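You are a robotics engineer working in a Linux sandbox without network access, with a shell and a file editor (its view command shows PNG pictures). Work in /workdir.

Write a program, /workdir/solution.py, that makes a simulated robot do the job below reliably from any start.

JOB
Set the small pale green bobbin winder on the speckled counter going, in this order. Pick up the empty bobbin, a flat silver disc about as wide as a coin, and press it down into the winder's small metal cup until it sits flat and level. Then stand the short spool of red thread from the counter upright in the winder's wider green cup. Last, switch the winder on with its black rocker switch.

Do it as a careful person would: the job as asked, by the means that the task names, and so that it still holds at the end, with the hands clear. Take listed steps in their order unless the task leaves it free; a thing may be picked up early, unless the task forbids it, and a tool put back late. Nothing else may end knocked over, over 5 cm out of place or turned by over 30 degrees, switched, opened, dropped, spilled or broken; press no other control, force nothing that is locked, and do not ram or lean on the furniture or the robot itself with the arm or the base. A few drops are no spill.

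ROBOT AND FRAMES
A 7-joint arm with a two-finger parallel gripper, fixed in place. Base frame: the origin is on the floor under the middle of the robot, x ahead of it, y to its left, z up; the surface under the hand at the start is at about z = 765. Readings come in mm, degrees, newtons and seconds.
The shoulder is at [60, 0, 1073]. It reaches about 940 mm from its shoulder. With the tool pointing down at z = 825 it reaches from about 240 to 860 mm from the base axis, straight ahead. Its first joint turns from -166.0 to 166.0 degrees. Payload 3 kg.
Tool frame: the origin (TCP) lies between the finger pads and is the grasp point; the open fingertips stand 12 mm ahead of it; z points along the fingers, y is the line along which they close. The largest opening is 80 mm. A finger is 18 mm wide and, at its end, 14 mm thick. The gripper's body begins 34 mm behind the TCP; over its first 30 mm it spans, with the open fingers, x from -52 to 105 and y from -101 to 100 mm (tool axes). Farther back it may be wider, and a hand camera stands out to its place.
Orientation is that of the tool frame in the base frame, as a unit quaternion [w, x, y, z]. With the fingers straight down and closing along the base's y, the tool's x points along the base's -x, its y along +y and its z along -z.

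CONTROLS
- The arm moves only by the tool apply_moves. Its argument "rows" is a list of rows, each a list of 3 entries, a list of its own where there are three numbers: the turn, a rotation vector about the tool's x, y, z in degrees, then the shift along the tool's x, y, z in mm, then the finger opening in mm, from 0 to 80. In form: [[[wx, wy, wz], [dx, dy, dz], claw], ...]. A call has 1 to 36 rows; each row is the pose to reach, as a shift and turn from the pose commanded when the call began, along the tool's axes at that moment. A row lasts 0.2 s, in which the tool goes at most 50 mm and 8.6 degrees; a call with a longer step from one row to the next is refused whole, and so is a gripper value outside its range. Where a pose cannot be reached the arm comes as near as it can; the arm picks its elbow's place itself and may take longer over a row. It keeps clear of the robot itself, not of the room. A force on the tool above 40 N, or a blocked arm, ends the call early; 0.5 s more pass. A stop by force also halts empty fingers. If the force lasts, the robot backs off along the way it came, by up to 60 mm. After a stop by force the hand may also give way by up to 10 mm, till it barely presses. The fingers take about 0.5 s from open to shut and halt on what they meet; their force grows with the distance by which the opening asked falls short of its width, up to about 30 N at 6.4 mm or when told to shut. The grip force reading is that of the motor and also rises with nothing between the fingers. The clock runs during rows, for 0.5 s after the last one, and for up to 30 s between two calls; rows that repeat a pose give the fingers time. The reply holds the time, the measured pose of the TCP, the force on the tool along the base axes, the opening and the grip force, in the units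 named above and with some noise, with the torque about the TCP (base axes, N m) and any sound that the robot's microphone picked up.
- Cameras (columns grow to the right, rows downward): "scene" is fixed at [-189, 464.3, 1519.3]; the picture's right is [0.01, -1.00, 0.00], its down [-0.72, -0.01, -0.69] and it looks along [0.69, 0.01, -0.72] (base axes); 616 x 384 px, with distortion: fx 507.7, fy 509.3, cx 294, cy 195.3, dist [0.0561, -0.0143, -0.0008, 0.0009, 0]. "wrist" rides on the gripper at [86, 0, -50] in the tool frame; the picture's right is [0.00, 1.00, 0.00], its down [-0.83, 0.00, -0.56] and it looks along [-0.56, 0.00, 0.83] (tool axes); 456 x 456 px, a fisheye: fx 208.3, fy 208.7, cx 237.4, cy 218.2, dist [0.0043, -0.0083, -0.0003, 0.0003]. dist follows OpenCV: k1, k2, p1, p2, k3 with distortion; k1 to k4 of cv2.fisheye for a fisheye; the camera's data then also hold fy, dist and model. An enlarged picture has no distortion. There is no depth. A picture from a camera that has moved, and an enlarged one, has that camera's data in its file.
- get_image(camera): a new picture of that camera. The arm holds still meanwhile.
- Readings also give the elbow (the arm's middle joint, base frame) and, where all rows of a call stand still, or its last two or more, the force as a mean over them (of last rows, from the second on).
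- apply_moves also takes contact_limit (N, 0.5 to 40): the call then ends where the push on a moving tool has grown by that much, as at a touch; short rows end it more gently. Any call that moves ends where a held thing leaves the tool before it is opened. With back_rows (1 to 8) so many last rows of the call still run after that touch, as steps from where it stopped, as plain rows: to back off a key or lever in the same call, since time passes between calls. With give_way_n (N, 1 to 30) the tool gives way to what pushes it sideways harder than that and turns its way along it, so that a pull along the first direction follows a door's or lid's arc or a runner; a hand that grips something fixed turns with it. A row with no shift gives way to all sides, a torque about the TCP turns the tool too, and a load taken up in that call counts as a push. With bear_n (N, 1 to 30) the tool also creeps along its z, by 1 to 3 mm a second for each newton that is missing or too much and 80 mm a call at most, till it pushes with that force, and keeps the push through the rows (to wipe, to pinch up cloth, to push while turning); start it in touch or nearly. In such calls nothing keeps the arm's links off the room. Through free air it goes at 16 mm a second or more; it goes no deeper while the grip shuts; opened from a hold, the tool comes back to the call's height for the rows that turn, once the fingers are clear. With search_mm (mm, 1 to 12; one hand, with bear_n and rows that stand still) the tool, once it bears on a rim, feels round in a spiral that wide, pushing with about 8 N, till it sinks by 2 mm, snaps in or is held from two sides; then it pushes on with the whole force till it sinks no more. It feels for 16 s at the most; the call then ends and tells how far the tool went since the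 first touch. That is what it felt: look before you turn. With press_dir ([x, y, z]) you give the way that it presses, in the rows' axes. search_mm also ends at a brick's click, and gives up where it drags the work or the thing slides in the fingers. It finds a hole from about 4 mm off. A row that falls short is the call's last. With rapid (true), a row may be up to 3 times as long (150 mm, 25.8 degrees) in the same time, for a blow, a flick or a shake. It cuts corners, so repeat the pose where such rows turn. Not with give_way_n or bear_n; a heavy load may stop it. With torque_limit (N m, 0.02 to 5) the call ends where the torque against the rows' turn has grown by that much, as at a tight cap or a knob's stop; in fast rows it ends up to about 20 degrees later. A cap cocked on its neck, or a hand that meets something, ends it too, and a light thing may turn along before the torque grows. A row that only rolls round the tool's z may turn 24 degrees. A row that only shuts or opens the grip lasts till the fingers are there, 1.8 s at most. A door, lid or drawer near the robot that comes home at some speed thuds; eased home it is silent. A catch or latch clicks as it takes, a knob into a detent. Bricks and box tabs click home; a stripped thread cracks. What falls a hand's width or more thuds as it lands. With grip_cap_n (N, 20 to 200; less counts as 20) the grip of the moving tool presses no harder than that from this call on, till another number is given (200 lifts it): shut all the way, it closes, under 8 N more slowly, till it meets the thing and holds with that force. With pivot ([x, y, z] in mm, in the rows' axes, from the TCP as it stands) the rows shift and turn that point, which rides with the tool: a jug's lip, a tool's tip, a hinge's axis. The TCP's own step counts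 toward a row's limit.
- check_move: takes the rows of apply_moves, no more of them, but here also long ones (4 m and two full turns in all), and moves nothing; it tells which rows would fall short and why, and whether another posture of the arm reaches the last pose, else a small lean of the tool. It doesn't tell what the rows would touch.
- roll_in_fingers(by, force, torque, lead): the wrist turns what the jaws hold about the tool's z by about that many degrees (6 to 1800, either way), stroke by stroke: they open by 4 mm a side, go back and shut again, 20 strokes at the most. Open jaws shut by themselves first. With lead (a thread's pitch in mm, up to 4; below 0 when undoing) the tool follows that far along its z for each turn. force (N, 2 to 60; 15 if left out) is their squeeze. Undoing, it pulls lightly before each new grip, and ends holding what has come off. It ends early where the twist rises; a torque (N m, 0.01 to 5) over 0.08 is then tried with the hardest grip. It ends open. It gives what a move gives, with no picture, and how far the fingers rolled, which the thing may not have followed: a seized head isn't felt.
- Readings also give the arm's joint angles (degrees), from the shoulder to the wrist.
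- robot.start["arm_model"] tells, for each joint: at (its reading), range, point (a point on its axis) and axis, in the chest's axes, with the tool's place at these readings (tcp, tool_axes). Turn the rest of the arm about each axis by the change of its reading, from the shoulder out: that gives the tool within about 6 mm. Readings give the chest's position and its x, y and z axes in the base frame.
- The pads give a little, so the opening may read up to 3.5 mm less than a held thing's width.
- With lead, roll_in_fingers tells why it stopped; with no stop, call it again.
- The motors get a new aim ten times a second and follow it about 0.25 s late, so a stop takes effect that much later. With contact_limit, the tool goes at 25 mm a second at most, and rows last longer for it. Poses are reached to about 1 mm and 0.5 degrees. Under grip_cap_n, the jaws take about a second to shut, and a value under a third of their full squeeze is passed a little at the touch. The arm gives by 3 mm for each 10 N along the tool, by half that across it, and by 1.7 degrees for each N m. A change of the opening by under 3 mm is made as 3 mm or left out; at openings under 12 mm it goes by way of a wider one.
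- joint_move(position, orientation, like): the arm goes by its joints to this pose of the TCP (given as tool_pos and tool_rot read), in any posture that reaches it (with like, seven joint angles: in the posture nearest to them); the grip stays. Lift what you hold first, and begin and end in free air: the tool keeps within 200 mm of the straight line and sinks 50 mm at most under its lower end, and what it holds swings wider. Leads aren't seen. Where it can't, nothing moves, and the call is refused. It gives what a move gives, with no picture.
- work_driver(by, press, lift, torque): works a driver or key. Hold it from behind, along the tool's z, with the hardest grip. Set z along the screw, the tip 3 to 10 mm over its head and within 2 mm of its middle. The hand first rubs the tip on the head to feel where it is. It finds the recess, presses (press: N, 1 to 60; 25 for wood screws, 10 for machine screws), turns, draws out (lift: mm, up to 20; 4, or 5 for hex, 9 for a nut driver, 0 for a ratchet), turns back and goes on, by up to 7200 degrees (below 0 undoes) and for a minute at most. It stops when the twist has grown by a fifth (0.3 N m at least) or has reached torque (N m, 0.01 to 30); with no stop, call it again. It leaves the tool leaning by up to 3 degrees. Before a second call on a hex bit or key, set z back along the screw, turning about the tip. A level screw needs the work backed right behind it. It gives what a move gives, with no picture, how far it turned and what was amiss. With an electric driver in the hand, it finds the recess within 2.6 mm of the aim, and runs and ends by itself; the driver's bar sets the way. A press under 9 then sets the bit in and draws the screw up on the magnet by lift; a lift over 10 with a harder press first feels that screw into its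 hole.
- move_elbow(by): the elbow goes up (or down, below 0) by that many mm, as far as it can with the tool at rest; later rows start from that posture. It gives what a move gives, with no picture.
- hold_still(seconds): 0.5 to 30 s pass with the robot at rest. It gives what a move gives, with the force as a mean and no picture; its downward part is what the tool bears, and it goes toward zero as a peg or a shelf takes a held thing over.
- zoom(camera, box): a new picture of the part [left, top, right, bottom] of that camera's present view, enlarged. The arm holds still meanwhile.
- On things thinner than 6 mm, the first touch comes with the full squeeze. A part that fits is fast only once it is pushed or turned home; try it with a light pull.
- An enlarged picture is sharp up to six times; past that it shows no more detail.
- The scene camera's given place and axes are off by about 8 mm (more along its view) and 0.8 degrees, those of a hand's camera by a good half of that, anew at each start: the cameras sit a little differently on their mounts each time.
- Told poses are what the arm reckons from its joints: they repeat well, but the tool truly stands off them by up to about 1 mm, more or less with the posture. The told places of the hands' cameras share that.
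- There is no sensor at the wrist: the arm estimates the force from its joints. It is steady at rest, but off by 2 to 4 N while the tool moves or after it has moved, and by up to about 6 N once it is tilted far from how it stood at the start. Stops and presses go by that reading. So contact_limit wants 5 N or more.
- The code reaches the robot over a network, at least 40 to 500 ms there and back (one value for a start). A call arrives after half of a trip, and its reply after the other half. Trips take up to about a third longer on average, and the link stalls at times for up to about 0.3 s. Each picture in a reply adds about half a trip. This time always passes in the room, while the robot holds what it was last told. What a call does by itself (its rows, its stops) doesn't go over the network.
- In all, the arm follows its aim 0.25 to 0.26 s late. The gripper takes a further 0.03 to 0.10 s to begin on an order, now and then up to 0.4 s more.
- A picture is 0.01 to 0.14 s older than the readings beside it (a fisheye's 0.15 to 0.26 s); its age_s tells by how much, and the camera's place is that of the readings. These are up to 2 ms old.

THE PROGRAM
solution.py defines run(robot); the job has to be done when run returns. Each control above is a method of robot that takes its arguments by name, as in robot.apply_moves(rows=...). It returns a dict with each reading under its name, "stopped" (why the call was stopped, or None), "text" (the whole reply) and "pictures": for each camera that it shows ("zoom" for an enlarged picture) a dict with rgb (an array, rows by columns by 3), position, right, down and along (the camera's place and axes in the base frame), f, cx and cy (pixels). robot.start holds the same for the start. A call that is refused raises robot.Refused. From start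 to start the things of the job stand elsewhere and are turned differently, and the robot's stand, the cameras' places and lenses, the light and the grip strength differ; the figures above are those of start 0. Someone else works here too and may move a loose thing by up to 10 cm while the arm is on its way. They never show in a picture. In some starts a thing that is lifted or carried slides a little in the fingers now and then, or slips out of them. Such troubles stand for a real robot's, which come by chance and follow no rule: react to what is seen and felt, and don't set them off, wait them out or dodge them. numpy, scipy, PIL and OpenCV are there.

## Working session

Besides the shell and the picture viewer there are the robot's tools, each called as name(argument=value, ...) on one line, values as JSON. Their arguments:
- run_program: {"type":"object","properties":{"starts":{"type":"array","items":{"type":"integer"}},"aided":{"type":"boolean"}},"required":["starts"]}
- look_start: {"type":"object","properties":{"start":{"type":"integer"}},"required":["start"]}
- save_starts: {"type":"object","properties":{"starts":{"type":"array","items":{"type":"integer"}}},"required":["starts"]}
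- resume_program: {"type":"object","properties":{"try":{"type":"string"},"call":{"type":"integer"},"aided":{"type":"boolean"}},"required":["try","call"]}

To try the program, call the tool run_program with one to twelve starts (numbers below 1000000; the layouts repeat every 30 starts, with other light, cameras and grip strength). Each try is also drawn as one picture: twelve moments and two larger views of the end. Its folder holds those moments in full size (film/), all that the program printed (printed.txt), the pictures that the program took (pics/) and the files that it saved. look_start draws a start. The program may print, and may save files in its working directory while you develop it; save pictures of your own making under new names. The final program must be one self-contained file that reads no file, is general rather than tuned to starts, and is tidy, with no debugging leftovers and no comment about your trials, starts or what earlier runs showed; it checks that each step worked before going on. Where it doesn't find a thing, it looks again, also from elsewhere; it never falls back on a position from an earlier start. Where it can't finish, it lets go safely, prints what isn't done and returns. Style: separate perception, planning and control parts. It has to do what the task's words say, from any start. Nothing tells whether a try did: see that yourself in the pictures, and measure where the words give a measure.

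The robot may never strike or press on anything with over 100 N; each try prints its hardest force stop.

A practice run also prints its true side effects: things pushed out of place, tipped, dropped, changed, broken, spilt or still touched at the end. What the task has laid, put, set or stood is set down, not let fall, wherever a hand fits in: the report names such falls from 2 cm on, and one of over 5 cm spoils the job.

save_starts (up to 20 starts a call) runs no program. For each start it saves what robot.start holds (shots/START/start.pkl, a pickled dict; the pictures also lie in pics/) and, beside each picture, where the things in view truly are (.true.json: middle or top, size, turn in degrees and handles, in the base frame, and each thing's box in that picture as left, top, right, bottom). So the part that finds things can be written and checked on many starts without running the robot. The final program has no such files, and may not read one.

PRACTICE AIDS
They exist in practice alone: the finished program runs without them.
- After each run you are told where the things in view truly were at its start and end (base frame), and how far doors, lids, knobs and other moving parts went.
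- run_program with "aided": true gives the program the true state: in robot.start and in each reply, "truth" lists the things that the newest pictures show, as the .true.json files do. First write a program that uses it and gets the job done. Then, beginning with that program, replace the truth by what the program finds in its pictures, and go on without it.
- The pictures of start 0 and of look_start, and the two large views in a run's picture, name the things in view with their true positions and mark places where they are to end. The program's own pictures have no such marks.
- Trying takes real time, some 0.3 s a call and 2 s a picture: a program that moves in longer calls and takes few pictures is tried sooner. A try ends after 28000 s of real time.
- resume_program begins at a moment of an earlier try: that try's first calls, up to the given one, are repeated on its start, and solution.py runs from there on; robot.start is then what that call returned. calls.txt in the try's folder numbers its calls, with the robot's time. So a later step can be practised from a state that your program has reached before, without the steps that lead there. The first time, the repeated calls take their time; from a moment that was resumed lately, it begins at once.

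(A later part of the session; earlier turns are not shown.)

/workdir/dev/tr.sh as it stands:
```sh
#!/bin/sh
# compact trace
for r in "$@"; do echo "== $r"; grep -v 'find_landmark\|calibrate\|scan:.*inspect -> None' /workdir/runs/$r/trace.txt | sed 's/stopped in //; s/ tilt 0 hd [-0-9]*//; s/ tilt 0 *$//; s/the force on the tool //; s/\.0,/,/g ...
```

```bash
cd /workdir && ls && wc -l src/*.py && sh dev/tr.sh 053_start171 | head -300
```

```text
build.sh
dev
long_runs.png
look186.png
m0.png
m1.png
m2.png
m3.png
m4.png
old
pics
runs
shots
solution.py
src
start0
tab.py
tab2.py
v.png
   19 src/p0_head.py
   99 src/p1_geometry.py
   94 src/p1b_things.py
   89 src/p2a_view.py
  142 src/p2b_find.py
  259 src/p2c_spool.py
  169 src/p2d_eyes.py
  216 src/p3_planning.py
  286 src/p3b_planner.py
  121 src/p4_control.py
  342 src/p5_task.py
 1836 total
== 053_start171
 1.0 #4 survey.rough_winder -> frame [0, 11.6, 0] 4.6 
 17.3 #16 survey.exact_winder -> frame [1.4, -1.9, 0] 0.1 
 20.9 #18 look_into_cup:bobbin.inspect -> None 
 23.4 #29 scan:bobbin.inspect -> bobbin [81.5, -183.1, 5.9] TRUE [79.7, -181, 6]
 23.4 #29 load:bobbin.scan -> bobbin [81.5, -183.1, 5.9] TRUE [79.7, -181, 6]
 23.4 grasp -> plan [82.4, -184.2, 19.6] cost 6 yaw 310 pitch 20 top 270
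 31.2 #32 pick_up.inspect -> bobbin [79.1, -181.5, 5.9] TRUE [79.7, -181, 6]
 37.1 #36 insert.load -> load[-6.2, 0.4, 12.6] lean -0.0 at [78.3, -182.1, 25.4] TRUE [79, -181.7, 25]
 37.1 #36 insert.insertion -> plan [39, 4.7, 65.8] cost 1 yaw 450 pitch 20 top 86 
 39.9 #37 stop: row 8: the held thing left the tool; the commanded [61.3, -127.4, 46.2] w 0.0 []
 39.9 #37 load:bobbin.insert -> False 
 42.5 #40 let_go.inspect -> None 
 42.5 #47 let_go.scan -> None 
 47.6 #49 look_into_cup:bobbin.inspect -> None 
 56.9 joint n4 (bobbin [59.8, -147, 10] tilt 28 hd 131 TRUE [55, -157.6, 10] tilt 90, 0.18)
 56.9 #57 load:bobbin.examine -> None 
 65.0 #69 load:bobbin.scan -> None 
 74.1 #90 load:bobbin.scan -> None 
 82.1 #109 load:bobbin.scan -> None 
 89.5 #130 load:bobbin.scan -> None 
 98.6 #151 load:bobbin.scan -> None 
 98.6 #151 load:bobbin.take_hints -> ([1.6, -29.9, 53.3], [54.4, -158.5, 10.3], [1.5, 74.5, 10.3], [18.2, 105.1, 9.8], [-196.9, 67.9, 10.3]) (10s)
125.2 joint n4 (bobbin [2.3, -26.6, 53.2] tilt 24 hd -133 TRUE [55, -157.6, 10] tilt 90, 0.36)
125.2 #159 load:bobbin.examine -> None 
140.8 joint n4 (bobbin [55.1, -158.5, 11.4] tilt 88 hd -93 TRUE [55, -157.6, 10] tilt 90, 0.74)
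140.8 #168 load:bobbin.examine -> bobbin [55.1, -158.5, 11.4] tilt 88 hd -93 TRUE [55, -157.6, 10] tilt 90 
140.8 grasp -> plan [55.1, -158.5, 16] cost 30 yaw 267 pitch 0 top 100
140.8 #168 pick_up.elbow_swing -> None 
149.3 #174 insert.load -> load[-0.3, 0.1, 4.7] lean -87.3 at [55.1, -158.3, 31.6] TRUE [55.7, -156.9, 30] tilt 90 
149.3 #174 insert.insertion -> None 
149.3 #174 load:bobbin.insert -> False 
149.3 #174 set_down.set_down -> plan [26.8, -156.9, 14.8] cost 66 yaw 380 pitch 45 top 40 
153.0 #175 stop: row 12: the held thing left the tool; the commanded [-37.4, -302.9, 34.2] w 0.0 []
155.7 #178 let_go.inspect -> None 
155.7 #185 let_go.scan -> None 
163.3 #188 look_into_cup:bobbin.inspect -> None 
173.1 joint n4 (bobbin [-36.5, -321.8, 11.7] tilt 86 hd -81 TRUE [-35.5, -331.6, 10] tilt 90, 0.29)
173.1 #196 load:bobbin.examine -> None 
181.5 #208 load:bobbin.scan -> None 
190.6 #229 load:bobbin.scan -> None 
198.7 #247 load:bobbin.scan -> None 
206.1 #268 load:bobbin.scan -> None 
215.2 #289 load:bobbin.scan -> None 
215.2 #289 load:bobbin.take_hints -> ([-36.7, -332.3, 10.7], [1.7, -29.7, 53.1], [-2.3, 76.7, 10.6], [-0.4, 113.5, 11], [-266.3, -228.7, 12.1]) (10s)
241.8 joint n4 (bobbin [-35.2, -332.6, 11.2] tilt 89 hd -81 TRUE [-35.5, -331.6, 10] tilt 90, 0.64)
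241.8 #297 load:bobbin.examine -> bobbin [-35.2, -332.6, 11.2] tilt 89 hd -81 TRUE [-35.5, -331.6, 10] tilt 90 
241.8 grasp -> plan [-35.2, -332.6, 17.3] cost 21 yaw 459 pitch -10 top 100
256.5 #304 insert.load -> load[1.2, 1, 6.1] lean -88.0 at [-34, -332.1, 30.9] TRUE [-35.5, -331.6, 30] tilt 90 
256.5 #304 insert.insertion -> None 
256.5 #304 load:bobbin.insert -> False 
256.5 #304 set_down.set_down -> plan [-42.9, -297, 15.5] cost 49 yaw 360 pitch 35 top 37 
260.7 #306 set_down.load -> load[1.2, 0.4, 6.2] lean -43.7 at [-38.3, -297.6, 31.7] TRUE [-38.4, -296.2, 31] tilt 135 
265.3 #308 stop: row 12: changed by as much as [-43.6, -296.4, 16.2] w 18.4 []
265.3 #308 touch dz 0.6 xy err [-0. 1.] joints [ 71. 42. 16. 102. -40. 68. -24.]
268.0 #311 let_go.inspect -> bobbin [-41.7, -297.8, 5.9] TRUE [-41.2, -296.2, 6] tilt 180 
268.0 grasp -> plan [-41.4, -296.3, 19.6] cost 1 yaw 440 pitch 20 top 74
271.6 #314 pick_up.inspect -> bobbin [-40.2, -297.8, 5.9] TRUE [-41.2, -296.2, 6] tilt 180 
277.4 #318 insert.load -> load[-5.9, 1.5, 12] lean -1.5 at [-38.9, -298.3, 26.1] TRUE [-40.5, -296.9, 26] tilt 180 
277.4 #318 insert.insertion -> plan [37.9, 4.3, 65.2] cost 1 yaw 450 pitch 21 top 85 
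279.8 #319 stop: row 6: the held thing left the tool; the commanded [-6.5, -192.7, 39.4] w 0.0 []
279.8 #319 load:bobbin.insert -> False 
282.4 #322 let_go.inspect -> None 
282.4 #330 let_go.scan -> None 
286.2 #332 look_into_cup:bobbin.inspect -> None 
295.8 joint n4 (bobbin [-6.4, -195.2, 11.7] tilt 45 hd 224 TRUE [-9.4, -243.2, 10] tilt 90, 0.05)
295.8 #340 load:bobbin.examine -> None 
303.9 #353 load:bobbin.scan -> None 
313.2 #374 load:bobbin.scan -> None 
321.0 #392 load:bobbin.scan -> None 
328.5 #413 load:bobbin.scan -> None 
337.7 #434 load:bobbin.scan -> None 
337.7 #434 load:bobbin.take_hints -> ([1.7, -29.3, 52.8], [-5.8, -242.3, 10.1], [-259.6, -233.5, 12.3], [205.4, 8, 11.1], [-237.4, 82.5, 10.4]) (12s)
366.1 joint n4 (bobbin [2.3, -30.3, 48.2] tilt 1 hd -133 TRUE [-9.4, -243.2, 10] tilt 90, 0.33)
366.1 #442 load:bobbin.examine -> None 
381.8 joint n4 (bobbin [-8.8, -243.1, 8.8] tilt 21 hd -1 TRUE [-9.4, -243.2, 10] tilt 90, 0.31)
381.8 #451 load:bobbin.examine -> None 
381.8 #451 load:bobbin.examine -> None 
397.4 joint n2 (bobbin [213.9, 15, 9.7] tilt 23 hd 221 TRUE [-9.4, -243.2, 10] tilt 90, 0.22)
397.4 #460 load:bobbin.examine -> None 
397.4 #460 load:bobbin.examine -> None (4s)
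419.1 joint n4 (bobbin [39.5, 3, 51] tilt 2 hd 50 TRUE [-9.4, -243.2, 10] tilt 90, 0.43)
419.1 #469 load:bobbin.examine -> None (5s)
427.3 #472 look_into_cup:bobbin.inspect -> None 
436.7 joint n4 (bobbin [-12.2, -191.7, 10.5] tilt 86 hd -22 TRUE [-9.4, -243.2, 10] tilt 90, 0.06)
436.7 #480 load:bobbin.examine -> None 
444.9 #492 load:bobbin.scan -> None 
454.0 #513 load:bobbin.scan -> None 
461.9 #531 load:bobbin.scan -> None 
469.0 #552 load:bobbin.scan -> None 
478.1 #573 load:bobbin.scan -> None 
478.1 #573 load:bobbin.take_hints -> ([1.4, -30, 53.3], [-204.1, 68.6, 10.4], [-268.4, -227.8, 10.7], [-206.3, 116.7, 10.8], [-1.9, 77.5, 9.9]) (9s)
503.1 joint n4 (bobbin [2.2, -26.4, 53.4] tilt 24 hd -132 TRUE [-9.4, -243.2, 10] tilt 90, 0.34)
503.1 #581 load:bobbin.examine -> None 
503.1 #581 load:bobbin.examine -> None (4s)
503.1 #581 load:bobbin.examine -> None 
503.1 #581 load:bobbin.examine -> None (4s)
503.1 #581 load:bobbin.examine -> None (7s)
536.0 joint n4 (bobbin [38.9, 2.6, 49.6] tilt 1 hd 46 TRUE [-9.4, -243.2, 10] tilt 90, 0.47)
536.0 #590 load:bobbin.examine -> None (5s)
```

```bash
cd /workdir && cat src/p5_task.py
```

```text
# ======================================================================================================
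# The job
# ======================================================================================================

class Unfinished(Exception):
    """A step that could not be done, with the reason."""


class Job:
    """The steps of the job, each checked before the next."""
    # Places to look from, in the winder's frame: position, turn from facing the winder's back, pitch.
    HIGH_VIEWS = (((20, -270, 345), -180, 10), ((20, -250, 345), -90, 0), ((20, -210, 345), 0, 20))
    TOP_VIEW = ((22, -68, 150), 0, 20)
    LOW_VIEWS = (((20, -200, 170), -70, 10), TOP_VIEW)
    SEARCH_VIEWS = (((20, -300, 270), 0, 20), ((20, -200, 250), -170, 10), ((60, -170, 220), -80, 20),
                    ((30, -10, 170), 0, 20), ((-20, -260, 200), -130, 20))
    FRONT_VIEW = ((10, -210, 150), 0, 30)
    HUB = (35, -190, 210)
    CARRY_SPEED, MOST_ROUNDS = 100.0, 14
    ORDER = (BOBBIN, SPOOL)

    def __init__(self, robot):
        self.arm = Arm(robot)
        self.eyes = Eyes(robot, self.arm)
        self.world = World(Frame(self.arm.position))
        self.planner = Planner(self.arm, ArmModel(robot.start), self.world)
        self.held, self.grasps, self.sightings = None, [], iter(())

    # ---- getting about

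    def travel(self, goal):
        if len(self.arm.pose.steps_to(goal, 3.0, 1.0)) == 1:
            return True
        route = self.planner.route(goal)
        return route is not None and self.arm.follow(route)

    def get_round_mast(self):
        """Where the mast of the robot's stand bars the arm's way to the front, takes it there the other way round."""
        arm, high_at = self.arm, self.planner.high_at
        bearing = heading(arm.position - self.planner.model.shoulder)
        side = np.sign(bearing)
        if abs(bearing) < 90 or arm.can_follow([replace(arm.pose, p=at_height(high_at(side * 60).p, arm.position[2]))]):
            return
        for back in np.arange(abs(bearing) + 10, 225, 20):
            arm.follow([high_at(side * back)])
            for front in -side * np.arange(0, 80, 15):
                if back > 165 and arm.go_by_joints(high_at(front), (front, -20, 0, 125, 0, 75, 60)):
                    arm.follow([high_at(0)])
                    return
        raise Unfinished("the arm cannot get past the mast of its stand")

    def go_look(self, place, turned, pitch):
        p = self.world.winder.to_base(place)
        return self.travel(Pose(p, self.planner.facing_winder(p, turned), pitch))

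    def with_good_elbow(self, make_plan):
        """A plan for the empty hand. Where there is none or only a cramped one, the elbow is first swung aside."""
        plan, p = make_plan(self.planner), self.world.winder.to_base(self.HUB)
        hub = Pose(p, self.planner.facing_winder(p, -60), 10)
        for cramped in (30.0, np.inf, np.inf):
            if plan is not None and plan.cost < cramped:
                break
            joints = self.planner.elbow_swing(hub, make_plan, np.inf if plan is None else plan.cost - 12.0)
            if joints is None:
                break
            if self.travel(hub):
                self.arm.swing_elbow(joints)
            plan = make_plan(self.planner)
        return plan

    def carry(self, route):
        return self.arm.follow(route, self.CARRY_SPEED) and self.arm.holds(self.held)

    # ---- finding things

    def spot_winder(self):
        """The winder's frame to a few cm: from the fixed camera, else from the hand, turned in a half circle."""
        winder = self.eyes.rough_winder("scene") or self.eyes.rough_winder("wrist")
        for bearing in (0, 30, 60, -30, -60):
            if winder is None:
                self.arm.follow([Pose(at_height(level(bearing) * 430, COUNTER_Z + 345), 180.0 + bearing, 10.0)])
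                winder = self.eyes.rough_winder("wrist") or self.eyes.rough_winder("scene")
        if winder is None:
            raise Unfinished("the winder is not in sight")
        return winder

    def survey(self):
        """Finds the winder and what stands around it, and calibrates the hand's camera on the way."""
        world, eyes = self.world, self.eyes
        self.arm.rise(max(0.0, COUNTER_Z + 345 - self.arm.position[2]))
        self.get_round_mast()
        world.winder = self.spot_winder()
        pictures = []
        for views in (self.HIGH_VIEWS, self.LOW_VIEWS):
            for view in views:
                if self.go_look(*view):
                    pictures.append(eyes.picture())
                    winder, score = find_winder(eyes.view(pictures[-1]))
                    world.winder = winder if score > 1.2 else world.winder
            eyes.mount = calibrate(pictures, world.winder)
            if eyes.mount is None:
                raise Unfinished("the hand's camera could not be calibrated")
            self.note_appliances(pictures)
        self.measure_winder()
        self.note_appliances(pictures)
        for picture in pictures:
            self.note_spools(eyes.view(picture))

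    def note_appliances(self, pictures):
        views, near = [self.eyes.view(picture) for picture in pictures[2::-1]], self.world.winder.origin

        def first_seen(*mark):
            places = (find_landmark(view, *mark, near) for view in views)
            return next((place for place in places if place is not None), None)

        self.world.place_appliances(handwheel=first_seen(PINK, 220, (1500, 16000)),
                                    button=first_seen(ORANGE, 95, (180, 700)))

    def note_spools(self, view):
        for spool in self.eyes.standing_spools(view, self.world):
            known = self.world.things.get(spool.kind)
            if known is None or apart(known.centre, spool.centre) > 12:
                self.world.things[spool.kind] = spool

    def measure_winder(self):
        for place in (self.TOP_VIEW[0], (25, -110, 140), (0, -60, 170)):
            winder = self.eyes.exact_winder() if self.go_look(place, 0, 20) else None
            if winder is not None:
                self.world.winder = winder
                return
        raise Unfinished("the winder's cups are not in sight")

    def look_into_cup(self, kind):
        """The thing if it is in or on its cup, seen from above."""
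        return self.eyes.inspect(kind, self.world.home(kind), self.world, 22) if self.go_look(*self.TOP_VIEW) else None

    def looks_for(self, kind, let_go_at=None):
        """Yields what each look shows of the thing: at its cup, all over the counter, then close by. Twice over."""
        middle, cup = self.world.winder.to_base([(20, -180, 0), kind.cup.at(kind.cup.rim)])
        for _ in range(2):
            seen = self.look_into_cup(kind)
            yield seen if kind is SPOOL else seen and self.examine(seen.centre)
            if kind is BOBBIN and let_go_at is not None:
                yield self.examine(let_go_at)
            for view in self.SEARCH_VIEWS:
                if self.go_look(*view):
                    yield self.eyes.scan(kind, self.world, middle, 300)
            if kind is BOBBIN:
                yield from map(self.examine, [*self.eyes.take_hints(self.world), cup])

    def begin_search(self, kind, let_go_at=None):
        self.eyes.scanned.clear()
        self.sightings = filter(None, self.looks_for(kind, let_go_at))

    def examine(self, place):
        """Looks for the bobbin at a place from close by and from several sides, which tell how it rests."""
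        over, views = at_height(place, max(place[2] + 85, COUNTER_Z + 100)), []
        inward = level(heading(self.world.winder.to_base(self.HUB) - place))
        for turned in (-10, -70, -130, -190):
            pose = Pose(over, self.planner.facing_winder(over, turned))
            if any(self.travel(pose.shifted(inward * by)) for by in (0, 30, 60)):
                views.append(self.eyes.close_up(place, 38))
        return self.eyes.bobbin_from_sides(views, place, self.world)

    def look_again(self, kind, near):
        """Renews what is known of the thing: at that place, else around it. Forgets it if it isn't there."""
        thing = self.eyes.inspect(kind, near, self.world) or self.eyes.scan(kind, self.world, near, 125)
        self.world.note(kind, thing)
        return thing

    # ---- handling things

    def load(self, kind):
        """Takes the thing up anew from wherever it is, until the hand has put it home and it is seen to stand there."""
        world = self.world
        self.begin_search(kind)
        for _ in range(self.MOST_ROUNDS):
            thing = world.things.get(kind)
            if thing is None or world.bobbin_at_cup(thing):  # One view can't tell the bobbin from its cup's floor.
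                thing = next(self.sightings, None)
            if thing is None:
                raise Unfinished(f"the {kind.name} is nowhere in sight where the hand can take it")
            world.note(kind, thing)
            if self.pick_up(thing):
                # How a thing taken askew, or a bobbin from the cup, sits in the fingers isn't known well enough.
                went_home = not (self.held.askew or world.bobbin_at_cup(thing)) and self.insert()
                if not went_home and self.arm.holds(self.held):
                    self.set_down()
                self.let_go()
                if went_home and world.seats(world.things.get(kind)):
                    return
        raise Unfinished(f"the {kind.name} did not get into its cup")

    def pick_up(self, thing):
        arm, kind = self.arm, thing.kind
        plan = self.with_good_elbow(lambda planner: planner.grasp(thing, self.grasps))
        if plan is None:
            self.world.note(kind, None)
            return False
        self.grasps.append(plan.pose)
        arm.opening = plan.opening
        if not arm.follow(plan.route):
            return False
        self.note_spools(self.eyes.look())
        tumbled = kind is BOBBIN and thing.tilt > 0  # It has just been examined; one view would tell less.
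        seen = thing if tumbled else self.look_again(kind, thing.centre)
        if seen is None or np.linalg.norm(seen.centre - thing.centre) > 7 or seen.axis @ thing.axis < 0.99:
            return False
        grasp = plan.pose.shifted(seen.centre - thing.centre)
        arm.follow([grasp.shifted(plan.way_out * 35), grasp], 60.0, contact_limit=8)
        if abs(arm.position[2] - grasp.p[2]) < 4:
            arm.grip(0)
        self.held = seen.met_from(grasp.yaw).seen_from(arm.measured_pose)
        lifted = arm.pose.shifted(plan.way_out * self.planner.OVER_COUNTER / plan.way_out[2])
        if arm.opening == 0 and arm.holds(self.held) and self.carry([lifted]):
            self.world.note(kind, None)
            return True
        self.let_go()
        return False

    def check_load(self):
        """Looks at the load. Tells whether it still sits in the fingers much as it did."""
        before, now = self.held, self.eyes.load(self.held)
        self.held = now or before
        return now is not None and np.linalg.norm(now.foot - before.foot) < 4.5 and now.axis @ before.axis > 0.996

    def insert(self):
        """Carries the load to its cup and presses it home. Tells whether it went all the way down and lies level."""
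        arm, world, kind, cup = self.arm, self.world, self.held.kind, self.held.kind.cup
        depth = cup.rim - cup.floor
        self.check_load()
        for _ in range(5):
            plan = self.planner.insertion(self.held)
            if plan is None or not self.carry(plan.route):
                return False
            winder = self.eyes.winder_at(world.winder, cup)
            if winder is None:
                self.measure_winder()
                continue
            world.winder = winder
            if not self.check_load():
                continue
            seat = self.planner.seat(self.held, plan.pose.yaw, plan.pose.pitch)
            if not self.carry([seat.shifted(UP * (depth + self.planner.OVER_RIM))]):
                return False
            if not self.check_load():
                continue
            seat = self.planner.seat(self.held, plan.pose.yaw, plan.pose.pitch)
            if not self.carry([seat.shifted(UP * (depth + 10)), seat.shifted(UP * (depth + 4))]):
                return False
            arm.trim()
            arm.touch_down(seat.p[2] - 5, 8)
            if not arm.holds(self.held):
                return False
            if arm.position[2] - seat.p[2] < 0.6 * depth:
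                arm.grip(kind.opening)
                return kind is SPOOL or self.eyes.bobbin_is_level(world.winder)
            if not self.carry([seat.shifted(UP * (depth + self.planner.OVER_RIM))]) or kind is BOBBIN:
                return False
            self.check_load()
        return False

    def set_down(self):
        """Puts the load on a free part of the counter, from where it can be taken with a better grip."""
        for _ in range(3):
            plan = self.planner.set_down(self.held)
            if plan is None or not self.carry(plan.route) or self.held.askew or self.check_load():
                break
        self.lower_load()

    def lower_load(self):
        if self.arm.holds(self.held):
            foot = min(self.held.carried_by(self.arm.pose).surface(), key=lambda point: point[2])
            clear = max(0.0, foot[2] - self.world.support(foot) - 20)
            self.arm.follow([self.arm.pose.shifted(-UP * clear)], 25.0, contact_limit=6)
            self.arm.touch_down(self.arm.pose.p[2] - (foot[2] - clear - COUNTER_Z) - 5, 6)

    def let_go(self):
        """Opens the fingers, rises clear and looks where the thing is now."""
        thing, self.held = self.held.carried_by(self.arm.pose), None
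        self.arm.grip(self.arm.opening or max(thing.kind.opening, self.arm.width + 12))
        self.arm.follow([self.planner.retreat(58)], 120.0)
        self.world.note(thing.kind, thing)
        support = self.world.support(thing.centre)
        expected = at_height(thing.centre, min(thing.centre[2], support + thing.kind.height / 2))
        self.begin_search(thing.kind, expected)
        self.look_again(thing.kind, expected)

    def count_seated(self):
        """How many of the things, taken in the job's order, are seen to stand in their cups."""
        world = self.world
        for count, kind in enumerate(self.ORDER):
            seen = self.look_into_cup(kind)
            if not world.seats(seen):
                seen = self.examine(world.home(kind)) if kind is BOBBIN else self.look_into_cup(kind)
            world.note(kind, seen)
            if not world.seats(seen):
                return count
        return len(self.ORDER)

    def switch_on(self):
        arm = self.arm
        arm.grip(0)
        for force in (10, 18, 30):
            plan = self.with_good_elbow(Planner.switch_press)
            if plan is not None and arm.follow([*plan.route, plan.pose.shifted(UP * 5)]):
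                arm.touch_down(plan.pose.p[2] - 4 - force / 2.5, force)
                arm.rise(35)
            if self.go_look(*self.FRONT_VIEW) and self.eyes.lamp(self.world.winder):
                return
        raise Unfinished("the winder's lamp did not light")

    def withdraw(self):
        """Sets down what is still in the hand and takes the hand clear."""
        if self.held is not None:
            self.set_down()
            self.let_go()
        self.go_look(*self.SEARCH_VIEWS[0])


def run(robot):
    job = Job(robot)
    to_do = ["seat the bobbin in the metal cup", "stand the red spool in the green cup", "switch the winder on"]
    done = 0
    try:
        job.survey()
        for _ in range(3):
            for kind in job.ORDER[done:]:
                job.load(kind)
                done += 1
            done = job.count_seated()
            if done == len(job.ORDER):
                break
        else:
            raise Unfinished(f"the {job.ORDER[done].name} does not stay in its cup")
        job.switch_on()
        print("Done: the bobbin and the spool are in their cups and the winder runs.")
    except (Unfinished, robot.Refused) as reason:
        job.withdraw()
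        print(f"Stopped because {reason}. Not done: {'; '.join(to_do[done:])}.")
```

```bash
cd /workdir && cat src/p2c_spool.py src/p2d_eyes.py
```

```text
class Thread:
    """Scores how well a spool in space explains the coloured thread and label that a picture shows near a place."""
    THREAD, FLANGE, LABEL, HOLE = 12.4, 4.4, 6.75, 2.8

    def __init__(self, view, near, colour=RED):
        window = np.zeros(view.rgb.shape[:2], np.float32)
        cv2.circle(window, tuple(int(x) for x in view.project(near)), int(48 * view.scale(near)), 1.0, -1)
        self.view, self.seen = view, view.likeness(colour) * window
        self.total = float(self.seen.sum())

    def middle(self, z):
        """Where the coloured patch is, if it lies at that height."""
        moments = cv2.moments(self.seen)
        return self.view.on_level(np.array([moments["m10"], moments["m01"]]) / (moments["m00"] + 1e-9), z)

    def overlap(self, centre, axis):
        half, inner = SPOOL.height / 2, SPOOL.height / 2 - self.FLANGE
        ahead = (self.view.eye - centre) @ axis
        end = np.sign(ahead)
        rings = [(-inner, self.THREAD), (inner, self.THREAD), (end * inner, SPOOL.radius - 0.3),
                 (end * half, SPOOL.radius - 0.3), (half, self.LABEL), (half, self.HOLE)]
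        pixels = np.int32(16 * self.view.project(circles(centre, axis, rings, 24)).clip(-2000, 2000))
        layers = [(pixels[:2], 1, True), (pixels[2:4], 0, abs(ahead) > inner),
                  (pixels[4], 1, ahead > half), (pixels[5], 0, ahead > half)]
        drawn = np.zeros(self.seen.shape, np.uint8)
        for outline, value, visible in layers:
            if visible:
                cv2.fillConvexPoly(drawn, cv2.convexHull(outline.reshape(-1, 2)), value, shift=4)
        area = cv2.countNonZero(drawn)
        both = cv2.mean(self.seen, drawn)[0] * area
        return both / (area + self.total - both + 1e-6)

    def standing(self, axis=UP):
        """The best fit of a spool that stands on the counter."""
        z = COUNTER_Z + SPOOL.height / 2
        starts = self.middle(z)[:2] + lattice(around(20, 4), around(20, 4))
        return self.best(lambda x: (at_height(x, z), axis), starts, (2, 2))

    def best(self, place, starts, steps):
        """Fits the parameters that place() turns into a centre and an axis. Returns these and the overlap."""
        def score(x):
            return 10 * self.overlap(*place(x))
        starts = sorted(starts, key=lambda x: -score(np.array(x, float)))[:6]
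        x, _ = max((climb(score, start, steps) for start in starts), key=lambda found: found[1])
        x, value = climb(score, x, np.array(steps) / 2)
        return (*place(x), value / 10)


def resting_spool(view, near, former_axis):
    """The red spool near the place, in whatever way it rests, or None.

    Only the label tells its ends apart. Where no end shows, it is taken to point as it formerly did.
    """
    thread, z, headings = Thread(view, near), COUNTER_Z + SPOOL.radius - 0.4, range(0, 360, 30)
    if thread.total < 8:
        return None
    fits = [thread.standing(UP), thread.standing(-UP)]
    if max(fit[2] for fit in fits) < 0.86:
        starts = [(*thread.middle(z)[:2], h) for h in headings]
        fits.append(thread.best(lambda x: (at_height(x, z), level(x[2])), starts, (2, 2, 8)))
    if max(fit[2] for fit in fits) < 0.86:
        ray, side = unit(thread.middle(z) - view.eye), view.axes[:, 0]

        def anywhere(x):
            return (thread.middle(COUNTER_Z + x[2]) + side * x[0] + np.cross(ray, side) * x[1],
                    turn(level(x[3] + 90) * x[4]) @ UP)
        starts = lattice((0,), (-6, 0, 6), (20, 45, 70), headings, (5, 45, 90, 135, 175))
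        centre, axis, overlap = thread.best(anywhere, starts, (2, 2, 6, 12, 12))
        # Thread pales at a grazing view, which looks like a slight lean; but on the counter a spool can't rest so.
        if abs(axis[2]) > 0.92 and abs(centre[2] - COUNTER_Z - SPOOL.height / 2) < 11:
            centre, axis, _ = fits[0 if axis[2] > 0 else 1]
        fits.append((centre, axis, overlap - 0.04))
    centre, axis, overlap = max(fits, key=lambda fit: fit[2])
    if axis @ former_axis < 0 and thread.overlap(centre, -axis) > thread.overlap(centre, axis) - 0.006:
        axis = -axis
    return Thing(SPOOL, centre, axis) if overlap > 0.66 and 5 < centre[2] - COUNTER_Z < 100 else None


def spool_in_cup(view, top):
    """The spool standing with its top near that place, told by its top flange and label; or None."""
    place, score = find_level(view, ((0, SPOOL.radius - 0.25), (0, Thread.LABEL), (0, Thread.HOLE)), top, 6)
    return Thing(SPOOL, place - UP * SPOOL.height / 2, UP) if score > 1.7 else None


FLANGES = ((5.6, 10.15), (-5.0, 10.15))


def is_silver(view, centre, axis=UP):
    """Whether the face of a bobbin there is free of the colours of a spool's label and of the winder."""
    face = circles(centre, axis, [(5.6, radius) for radius in (2, 4, 6, 8)], 12)
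    return (np.mean(abs(view.sample(view.tint, face)[..., 0]) > 0.36) < 0.15
            and view.sample(view.likeness(PALE_GREEN), face).mean() < 0.6)


def peaks(centres, scores, least, most=5):
    """The best few (score, centre) that reach that score and lie a bobbin's width apart."""
    found, scores = [], scores.copy()
    while len(found) < most and scores.max(initial=0.0) > least:
        found.append((scores.max(), centres[scores.argmax()]))
        scores[np.linalg.norm(centres - found[-1][1], axis=1) < 22] = 0.0
    return found


def round_spots(view, centres):
    """Those of the centres that look most like a bobbin lying flat, as (score, centre)."""
    spots = peaks(centres, Edges(view).fit(centres, UP, FLANGES, 28), 0.55)
    return [spot for spot in spots if is_silver(view, spot[1])]


def sharp_spots(view, centres):
    """Those of the centres with a small, colourless cluster of edges sharper than the counter's, as (score, centre)."""
    logs = np.log(view.rgb.mean(axis=2, dtype=np.float32) + 12.0)
    crisp = abs(cv2.GaussianBlur(logs, (0, 0), 1.0) - cv2.GaussianBlur(logs, (0, 0), 1.8))
    sharp = np.clip(crisp / (3.0 * np.median(crisp) + 1e-4) - 1.0, 0, 1) - 3 * (abs(view.tint[..., 0]) > 0.36)
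    sharp = cv2.GaussianBlur(np.float32(sharp), (0, 0), 1.5 * view.scale(centres[0]))
    rings = view.sample(sharp, circles(centres, unit(view.eye - centres), [(0, r) for r in (2, 5, 8, 17, 21)], 12))
    return peaks(centres, rings[:, :3].mean(axis=(1, 2)) - 1.5 * abs(rings[:, 3:]).mean(axis=(1, 2)), 0.2)


def sharp_rim(view, centre):
    """The share of a bobbin's upper rim there that is a sharp edge with a smooth face inside it."""
    (top, radius), offsets = FLANGES[0], np.arange(-3.0, 1.01, 0.2)
    logs = cv2.GaussianBlur(np.log(view.rgb.astype(np.float32) + 12.0), (0, 0), 1.0)
    polar = view.sample(logs, circles(centre, UP, [(top, radius + offset) for offset in offsets], 240))
    polar = polar.reshape(len(offsets), -1, 5, 3).mean(axis=2)
    steps, at = np.linalg.norm(polar[2:] - polar[:-2], axis=2), offsets[1:-1]
    return np.mean(steps[abs(at) < 0.5].max(axis=0) > 1.5 * steps[at < -0.9].max(axis=0))


def flat_bobbin(view, ground, reach):
    """The bobbin lying flat within reach of a place on what bears it, or None."""
    centre, score = find_level(view, FLANGES, ground + UP * BOBBIN.height / 2, reach)
    found = score > 0.55 and score + sharp_rim(view, centre) > 1.4 and is_silver(view, centre)
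    return Thing(BOBBIN, centre, UP) if found else None


def tumbled_bobbin(views, grounds, tilts=(0, 22, 45, 68, 90)):
    """The bobbin, resting near one of the places at about one of the tilts, that fits all views best; and its score."""
    def place(x):
        tilt, yaw = np.radians(x[..., 3:4]), np.radians(x[..., 4:])
        axis = np.concatenate([np.sin(tilt) * np.cos(yaw), np.sin(tilt) * np.sin(yaw), np.cos(tilt)], axis=-1)
        return x[..., :3] + UP * (BOBBIN.radius * abs(np.sin(tilt)) + BOBBIN.height / 2 * abs(np.cos(tilt))), axis

    def score(all_edges, x, count):
        (centres, axes), total = place(x), 0.0
        for edges in all_edges:
            facing = np.sign(((edges.view.eye - centres) * axes).sum(axis=1, keepdims=True) + 1e-9)
            total += edges.fit(centres, axes * facing, FLANGES, count, curved=True)
        return total

    def refined(start):
        return climb(lambda x: score(sharp, x[None], 60)[0] - 0.03 * abs(x[2] - start[2]), start, (0.5, 0.5, 1, 4, 4))

    sharp = [Edges(view) for view in views]
    tries = np.array([(*ground, tilt, yaw) for tilt in tilts
                      for yaw in np.linspace(0, 360, 1 + tilt // 3, endpoint=False) for ground in grounds])
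    rough = score([Edges(view, max(1.4, view.scale(grounds[0]))) for view in views], tries, 28)
    x, total = max(map(refined, tries[np.argsort(-rough)[:len(tilts)]]), key=lambda fit: fit[1])
    centre, axis = place(x)
    return Thing(BOBBIN, centre, axis * np.sign(axis[2])), total / max(len(views), 2)


def bobbin_in_cup(view, floor):
    """The bobbin in the cup with that floor, from a close and slanting view, which tells its tilt; or None."""
    def place(x):
        axis = unit(np.concatenate([np.tan(np.radians(x[..., 2:])), np.ones_like(x[..., :1])], axis=-1))
        rise = BOBBIN.radius * np.hypot(axis[..., 0], axis[..., 1]) + BOBBIN.height / 2 * axis[..., 2]
        return floor + np.stack([x[..., 0], x[..., 1], rise], axis=-1), axis

    tries, edges = lattice(around(5, 0.7), around(5, 0.7), around(15, 5), around(15, 5)), Edges(view, 2.0)
    rough = Edges(view, 4.0).fit(*place(tries), FLANGES[:1])
    fits = [climb(lambda x: 5 * edges.fit(*place(x[None]), FLANGES[:1], 80)[0], start, (0.3, 0.3, 2, 2))
            for start in tries[np.argsort(-rough)[:5]]]
    x, score = max(fits, key=lambda fit: fit[1])
    return Thing(BOBBIN, *place(x)) if score > 2.0 else None


def held_thing(view, pose, expected):
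    """A thing between the fingers, which may have slid and swung from where it is expected; None if it isn't seen."""
    ray, side = unit(expected.centre - view.eye), pose.axes[:, 1]
    frame, across = np.array([np.cross(ray, side), side, ray]), unit(np.cross(side, expected.axis))

    def place(x):
        swing = np.radians(x[..., 3:])
        return expected.centre + x[..., :3] @ frame, np.cross(across, side) * np.cos(swing) + across * np.sin(swing)

    if expected.kind is SPOOL:
        thread = Thread(view, expected.centre)
        centre, axis, score = thread.best(place, [np.zeros(4)], (1, 1, 1, 2))
        if score < 0.88:
            starts = lattice(around(21, 3), (0,), (-6, 4, 14), around(60, 10))
            centre, axis, score = max((centre, axis, score), thread.best(place, starts, (2, 1, 3, 6)),
                                      key=lambda fit: fit[2])
        return Thing(SPOOL, centre, axis) if score > 0.7 else None

    def doubt(x):
        return 0.025 * abs(x[..., 2]) + 0.003 * abs(x[..., 3])

    tries, edges = lattice(around(9, 0.6), around(1.2, 0.6), around(6, 3), around(56, 4)), Edges(view, 2.0)
    rough = Edges(view, 4.0).fit(*place(tries), FLANGES) - doubt(tries)
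    rims = [(z, BOBBIN.radius - 0.04) for z, _ in FLANGES]
    fits = [climb(lambda x: edges.fit(*place(x[None]), rims, 80)[0] - doubt(x), start, (0.3, 0.3, 1.5, 2))
            for start in (np.zeros(4), *tries[np.argsort(-rough)[:4]])]
    x, score = max(fits, key=lambda fit: fit[1])
    # Its size tells its distance only to about 3 mm; within that, it is taken to have slid straight down.
    sunk = x[0] * ray[2] / frame[0, 2] * np.clip(abs(x[0]) - 0.5, 0, 1) * (x[0] * frame[0, 2] < 0)
    x[2] -= np.clip(x[2] - sunk, -3.0, 3.0)
    return Thing(BOBBIN, *place(x)) if score > 0.62 else None


def find_green_cup(view, near, reach):
    """The middle of the green cup's rim, by its two edges; or None."""
    centre, score = find_level(view, ((0, GREEN_CUP.inner), (0, GREEN_CUP.outer)), near, reach)
    return centre if score > 0.84 else None


def find_metal_cup(view, near, reach):
    """The middle of the metal cup's rim, or None. It may be as bright as the body, so it is told by its hue."""
    warmth = cv2.GaussianBlur(view.tint @ np.float32((1.0, 0.5)), (0, 0), 0.3 * view.scale(near))
    rings = [(0, METAL_CUP.outer - 0.7), (0, METAL_CUP.outer + 0.7)]

    def contrast(places):
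        seen = view.sample(warmth, circles(places, UP, rings, 60))
        return 10 * np.tanh((seen[:, 0] - seen[:, 1]) / 0.2).mean(axis=1)

    places = near + lattice(around(reach, 0.5), around(reach, 0.5), (0,))
    rough = places[contrast(places).argmax()]
    place, score = climb(lambda xy: contrast(at_height(xy, near[2])[None])[0], rough[:2], (0.3, 0.3))
    return at_height(place, near[2]) if score > 3.5 else None


def find_cup(view, winder, cup, reach):
    return (find_metal_cup if cup is METAL_CUP else find_green_cup)(view, winder.to_base(cup.at(cup.rim)), reach)


def winder_by_cups(metal, green):
    """The winder's frame from the places of its two cups, or None if one is missing or they don't suit."""
    span = METAL_CUP.at(0) - GREEN_CUP.at(0)
    if metal is None or green is None or abs(apart(metal, green) - np.linalg.norm(span)) > 2.0:
        return None
    yaw = heading(metal - green) - heading(span)
    return Frame((metal + green - turn(UP * yaw) @ (METAL_CUP.at(0) + GREEN_CUP.at(0))) / 2, yaw)


def find_landmark(view, colour, z, areas, near):
    """Of the patches with that colour and a fitting area at that height, the one nearest to a place; or None."""
    places = [place for place, area in view.blobs(colour, COUNTER_Z + z) if areas[0] < area < areas[1]]
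    nearest = min(places, key=lambda place: apart(place, near), default=None)
    return nearest if places and apart(nearest, near) < 380 else None


def lamp_is_lit(view, winder):
    """Whether there is a spot near the lamp's place that is much whiter than the body round it."""
    places = winder.to_base(LAMP + lattice(around(10, 0.7), around(7, 0.7), (0,)))
    rings = circles(places, unit(view.eye - places), [(0, 1.2), (0, 4.2)], 16)
    white = view.sample(view.rgb.min(axis=2).astype(np.float32), rings)
    return np.any(white[:, 0].min(axis=1) > 1.3 * np.percentile(white[:, 1], 75, axis=1) + 5)


class Eyes:
    """Takes pictures and finds the things in them."""

    def __init__(self, robot, arm):
        self.robot, self.arm, self.mount, self.scanned = robot, arm, np.zeros(6), []
        self.first, self.first_tool = robot.start["pictures"], arm.measured
        self.casts = {camera: View(picture).grey() for camera, picture in self.first.items()}

    def view(self, picture, camera="wrist"):
        return View(picture, self.mount if camera == "wrist" else np.zeros(6), self.casts[camera])

    def picture(self, camera="wrist"):
        return self.robot.get_image(camera=camera)["pictures"][camera]

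    def look(self, camera="wrist"):
        return self.view(self.picture(camera), camera)

    def lens(self, camera):
        """The camera's geometry as it stands now."""
        picture = dict(self.first[camera])
        if camera == "wrist":
            (p0, axes0), (p, axes) = self.first_tool, self.arm.measured
            picture.update({key: axes @ axes0.T @ picture[key] for key in ("right", "down", "along")})
            picture["position"] = p + axes @ axes0.T @ (picture["position"] - p0)
        return self.view(picture, camera)

    def close_up(self, point, radius, camera="wrist"):
        """An enlarged view of the space within that radius of the point, or None if the camera doesn't see it."""
        lens = self.lens(camera)
        if not lens.shows(point, 6):
            return None
        half = np.clip(radius * lens.scale(point), lens.size[1] / 14, lens.size[1] / 3) * lens.size / lens.size[1]
        middle = np.clip(lens.project(point), half, lens.size - half)
        box = [int(round(x)) for x in (*(middle - half), *(middle + half))]
        return self.view(self.robot.zoom(camera=camera, box=box)["pictures"]["zoom"], camera)

    def rough_winder(self, camera):
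        """The winder's frame to a few cm, or None."""
        winder, score = find_winder(self.look(camera))
        view = self.close_up(winder.to_base((0, 0, 30)), 125, camera) if score > 0.5 else None
        if view is not None:
            winder, score = max((winder, score), find_winder(view), key=lambda found: found[1])
        return winder if score > 1.0 else None

    def exact_winder(self):
        """The winder's frame from its two cups, or None."""
        rough, score = find_winder(self.look())
        view = self.close_up(rough.to_base((0, 0, 50)), 78) if score > 0.9 else None
        return view and winder_by_cups(*(find_cup(view, rough, cup, 10) for cup in (METAL_CUP, GREEN_CUP)))

    def cup(self, winder, cup, reach):
        view = self.close_up(winder.to_base(cup.at(cup.rim)), 28 + reach)
        return view and find_cup(view, winder, cup, reach)

    def winder_at(self, winder, cup):
        """The winder's frame, exact at that cup; or None. If it has been nudged, both cups tell how it has turned."""
        rim = self.cup(winder, cup, 6)
        if rim is None:
            return None
        if apart(rim, winder.to_base(cup.at(cup.rim))) > 2.0:
            cups = (rim if other is cup else self.cup(winder, other, 14) for other in (METAL_CUP, GREEN_CUP))
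            winder = winder_by_cups(*cups) or winder
        return Frame(rim - winder.axes @ cup.at(0), winder.yaw)

    def standing_spools(self, view, world):
        """The spools that a wide view shows standing on the counter."""
        for kind, colour in ((SPOOL, RED), (TEAL_SPOOL, TEAL)):
            fits = [Thread(view, place, colour).standing() for place in self.spool_candidates(view, world, colour)]
            centre, axis, overlap = max(fits, key=lambda fit: fit[2], default=(None, None, 0.0))
            if overlap > 0.55:
                yield Thing(kind, centre, axis)

    @staticmethod
    def spool_candidates(view, world, colour=RED):
        places = []
        for place, area in view.blobs(colour, COUNTER_Z + 25):
            if 40 < area < 3500 and world.in_work_area(place) and all(apart(place, other) > 45 for other in places):
                places.append(place)
        return places[:4]

    def inspect(self, kind, near, world, reach=9):
        """A close look at a place for the spool, or for the bobbin lying flat."""
        view = self.close_up(near, 48 if kind is SPOOL else 23 + reach)
        if view is None:
            return None
        if kind is BOBBIN:
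            bobbin = flat_bobbin(view, at_height(near, world.support(near)), reach)
            return bobbin if bobbin and world.in_sight(bobbin.centre, view) else None
        top = world.winder.to_base(kind.cup.at(kind.cup.floor + kind.height))
        former_axis = world.things[kind].axis if kind in world.things else UP
        spool = (apart(near, top) < 25 and spool_in_cup(view, top)) or resting_spool(view, near, former_axis)
        if spool and apart(spool.centre, near) > 15:
            view = self.close_up(spool.centre, 48)
            spool = view and resting_spool(view, spool.centre, former_axis)
        return spool

    def tiles(self, world, middle, reach):
        """Enlarged views that cover that reach round a place, each with the centres that a bobbin could have in it.

        The metal cup is left out: from the side, the light on its empty floor looks like a bobbin.
        """
        count = int(np.ceil(reach / max(0.32 * (self.lens("wrist").eye[2] - COUNTER_Z), 65.0)))
        ticks, half = (np.arange(count) * 2 + 1 - count) * reach / count, reach / count + 4
        for offset in lattice(ticks, ticks, (0,)):
            centres = middle + (offset + lattice(around(half, 1.1), around(half, 1.1), (0,))) @ world.winder.axes.T
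            centres[:, 2] = world.support(centres) + BOBBIN.height / 2
            centres = centres[world.in_work_area(centres) & ~world.at_cup(METAL_CUP, centres)]
            view = self.close_up(centres.mean(axis=0), half + 22) if len(centres) > 500 else None
            shown = centres[view.shows(centres, 5 * view.scale(centres[0]))] if view else []
            if len(shown):
                yield view, shown

    def scan(self, kind, world, middle, reach):
        """Looks within reach of a place for the spool, or for the bobbin lying flat."""
        if kind is SPOOL:
            places = [place for place in self.spool_candidates(self.look(), world)
                      if apart(place, middle) < reach * 1.5]
        else:
            tiles = list(self.tiles(world, middle, reach))
            self.scanned += tiles
            spots = [spot for view, centres in tiles for spot in round_spots(view, centres)
                     if world.in_sight(spot[1], view)]
            places = [place for _, place in sorted(spots, key=lambda spot: -spot[0])[:4]]
        return next(filter(None, (self.inspect(kind, place, world) for place in places)), None)

    def take_hints(self, world):
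        """The places at which the scans since the last call agree best on a bobbin that stands on its edge."""
        tiles, self.scanned, fits = self.scanned, [], []
        spots = [spot for view, centres in tiles for spot in sharp_spots(view, centres[::3])
                 if world.in_sight(spot[1], view) and world.in_work_area(spot[1], 35)]
        votes = np.array([sum(score for score, other in spots if apart(place, other) < 12) for _, place in spots])
        for _, place in peaks(np.array([place for _, place in spots]), votes, 0.3, 16):
            showing = [view for view, _ in tiles if view.shows(place, 14 * view.scale(place))
                       and view.scale(place) > 0.7 and world.in_sight(place, view)]
            sharpest = {tuple(view.eye.round()): view for view in sorted(showing, key=lambda view: view.scale(place))}
            if sharpest:
                fits.append(tumbled_bobbin(sharpest.values(), world.ground_near(place, 7.5), (90,)))
        return [bobbin.centre for bobbin, _ in sorted(fits, key=lambda fit: -fit[1])[:5]]

    @staticmethod
    def bobbin_from_sides(views, near, world):
        """The bobbin near a place, however it rests, or None. The rings of its empty cup are not taken for it."""
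        views = [view for view in views if view and world.in_sight(near, view)]
        if not views:
            return None
        bobbin, score = tumbled_bobbin(views, world.ground_near(near, 13.5))
        least = 0.78 if world.at_cup(METAL_CUP, bobbin.centre) else 0.42
        return bobbin if score > least and any(is_silver(view, bobbin.centre) for view in views) else None

    def load(self, expected):
        """The load as it now sits in the fingers, in the tool's frame, or None."""
        pose = self.arm.measured_pose
        thing = expected.carried_by(pose)
        view = self.close_up(thing.centre, expected.kind.height / 2 + 22)
        thing = view and held_thing(view, pose, thing)
        return thing and thing.seen_from(pose)

    def bobbin_is_level(self, winder):
        """Whether the bobbin between the opened fingers lies flat in its cup, rather than with one edge on the rim."""
        floor = winder.to_base(METAL_CUP.at(METAL_CUP.floor))
        view = self.close_up(floor + UP * BOBBIN.height / 2, 24)
        bobbin = view and bobbin_in_cup(view, floor)
        return bobbin is not None and bobbin.tilt < 6.8

    def lamp(self, winder):
        view = self.close_up(winder.to_base(LAMP), 40)
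        return view is not None and lamp_is_lit(view, winder)
```

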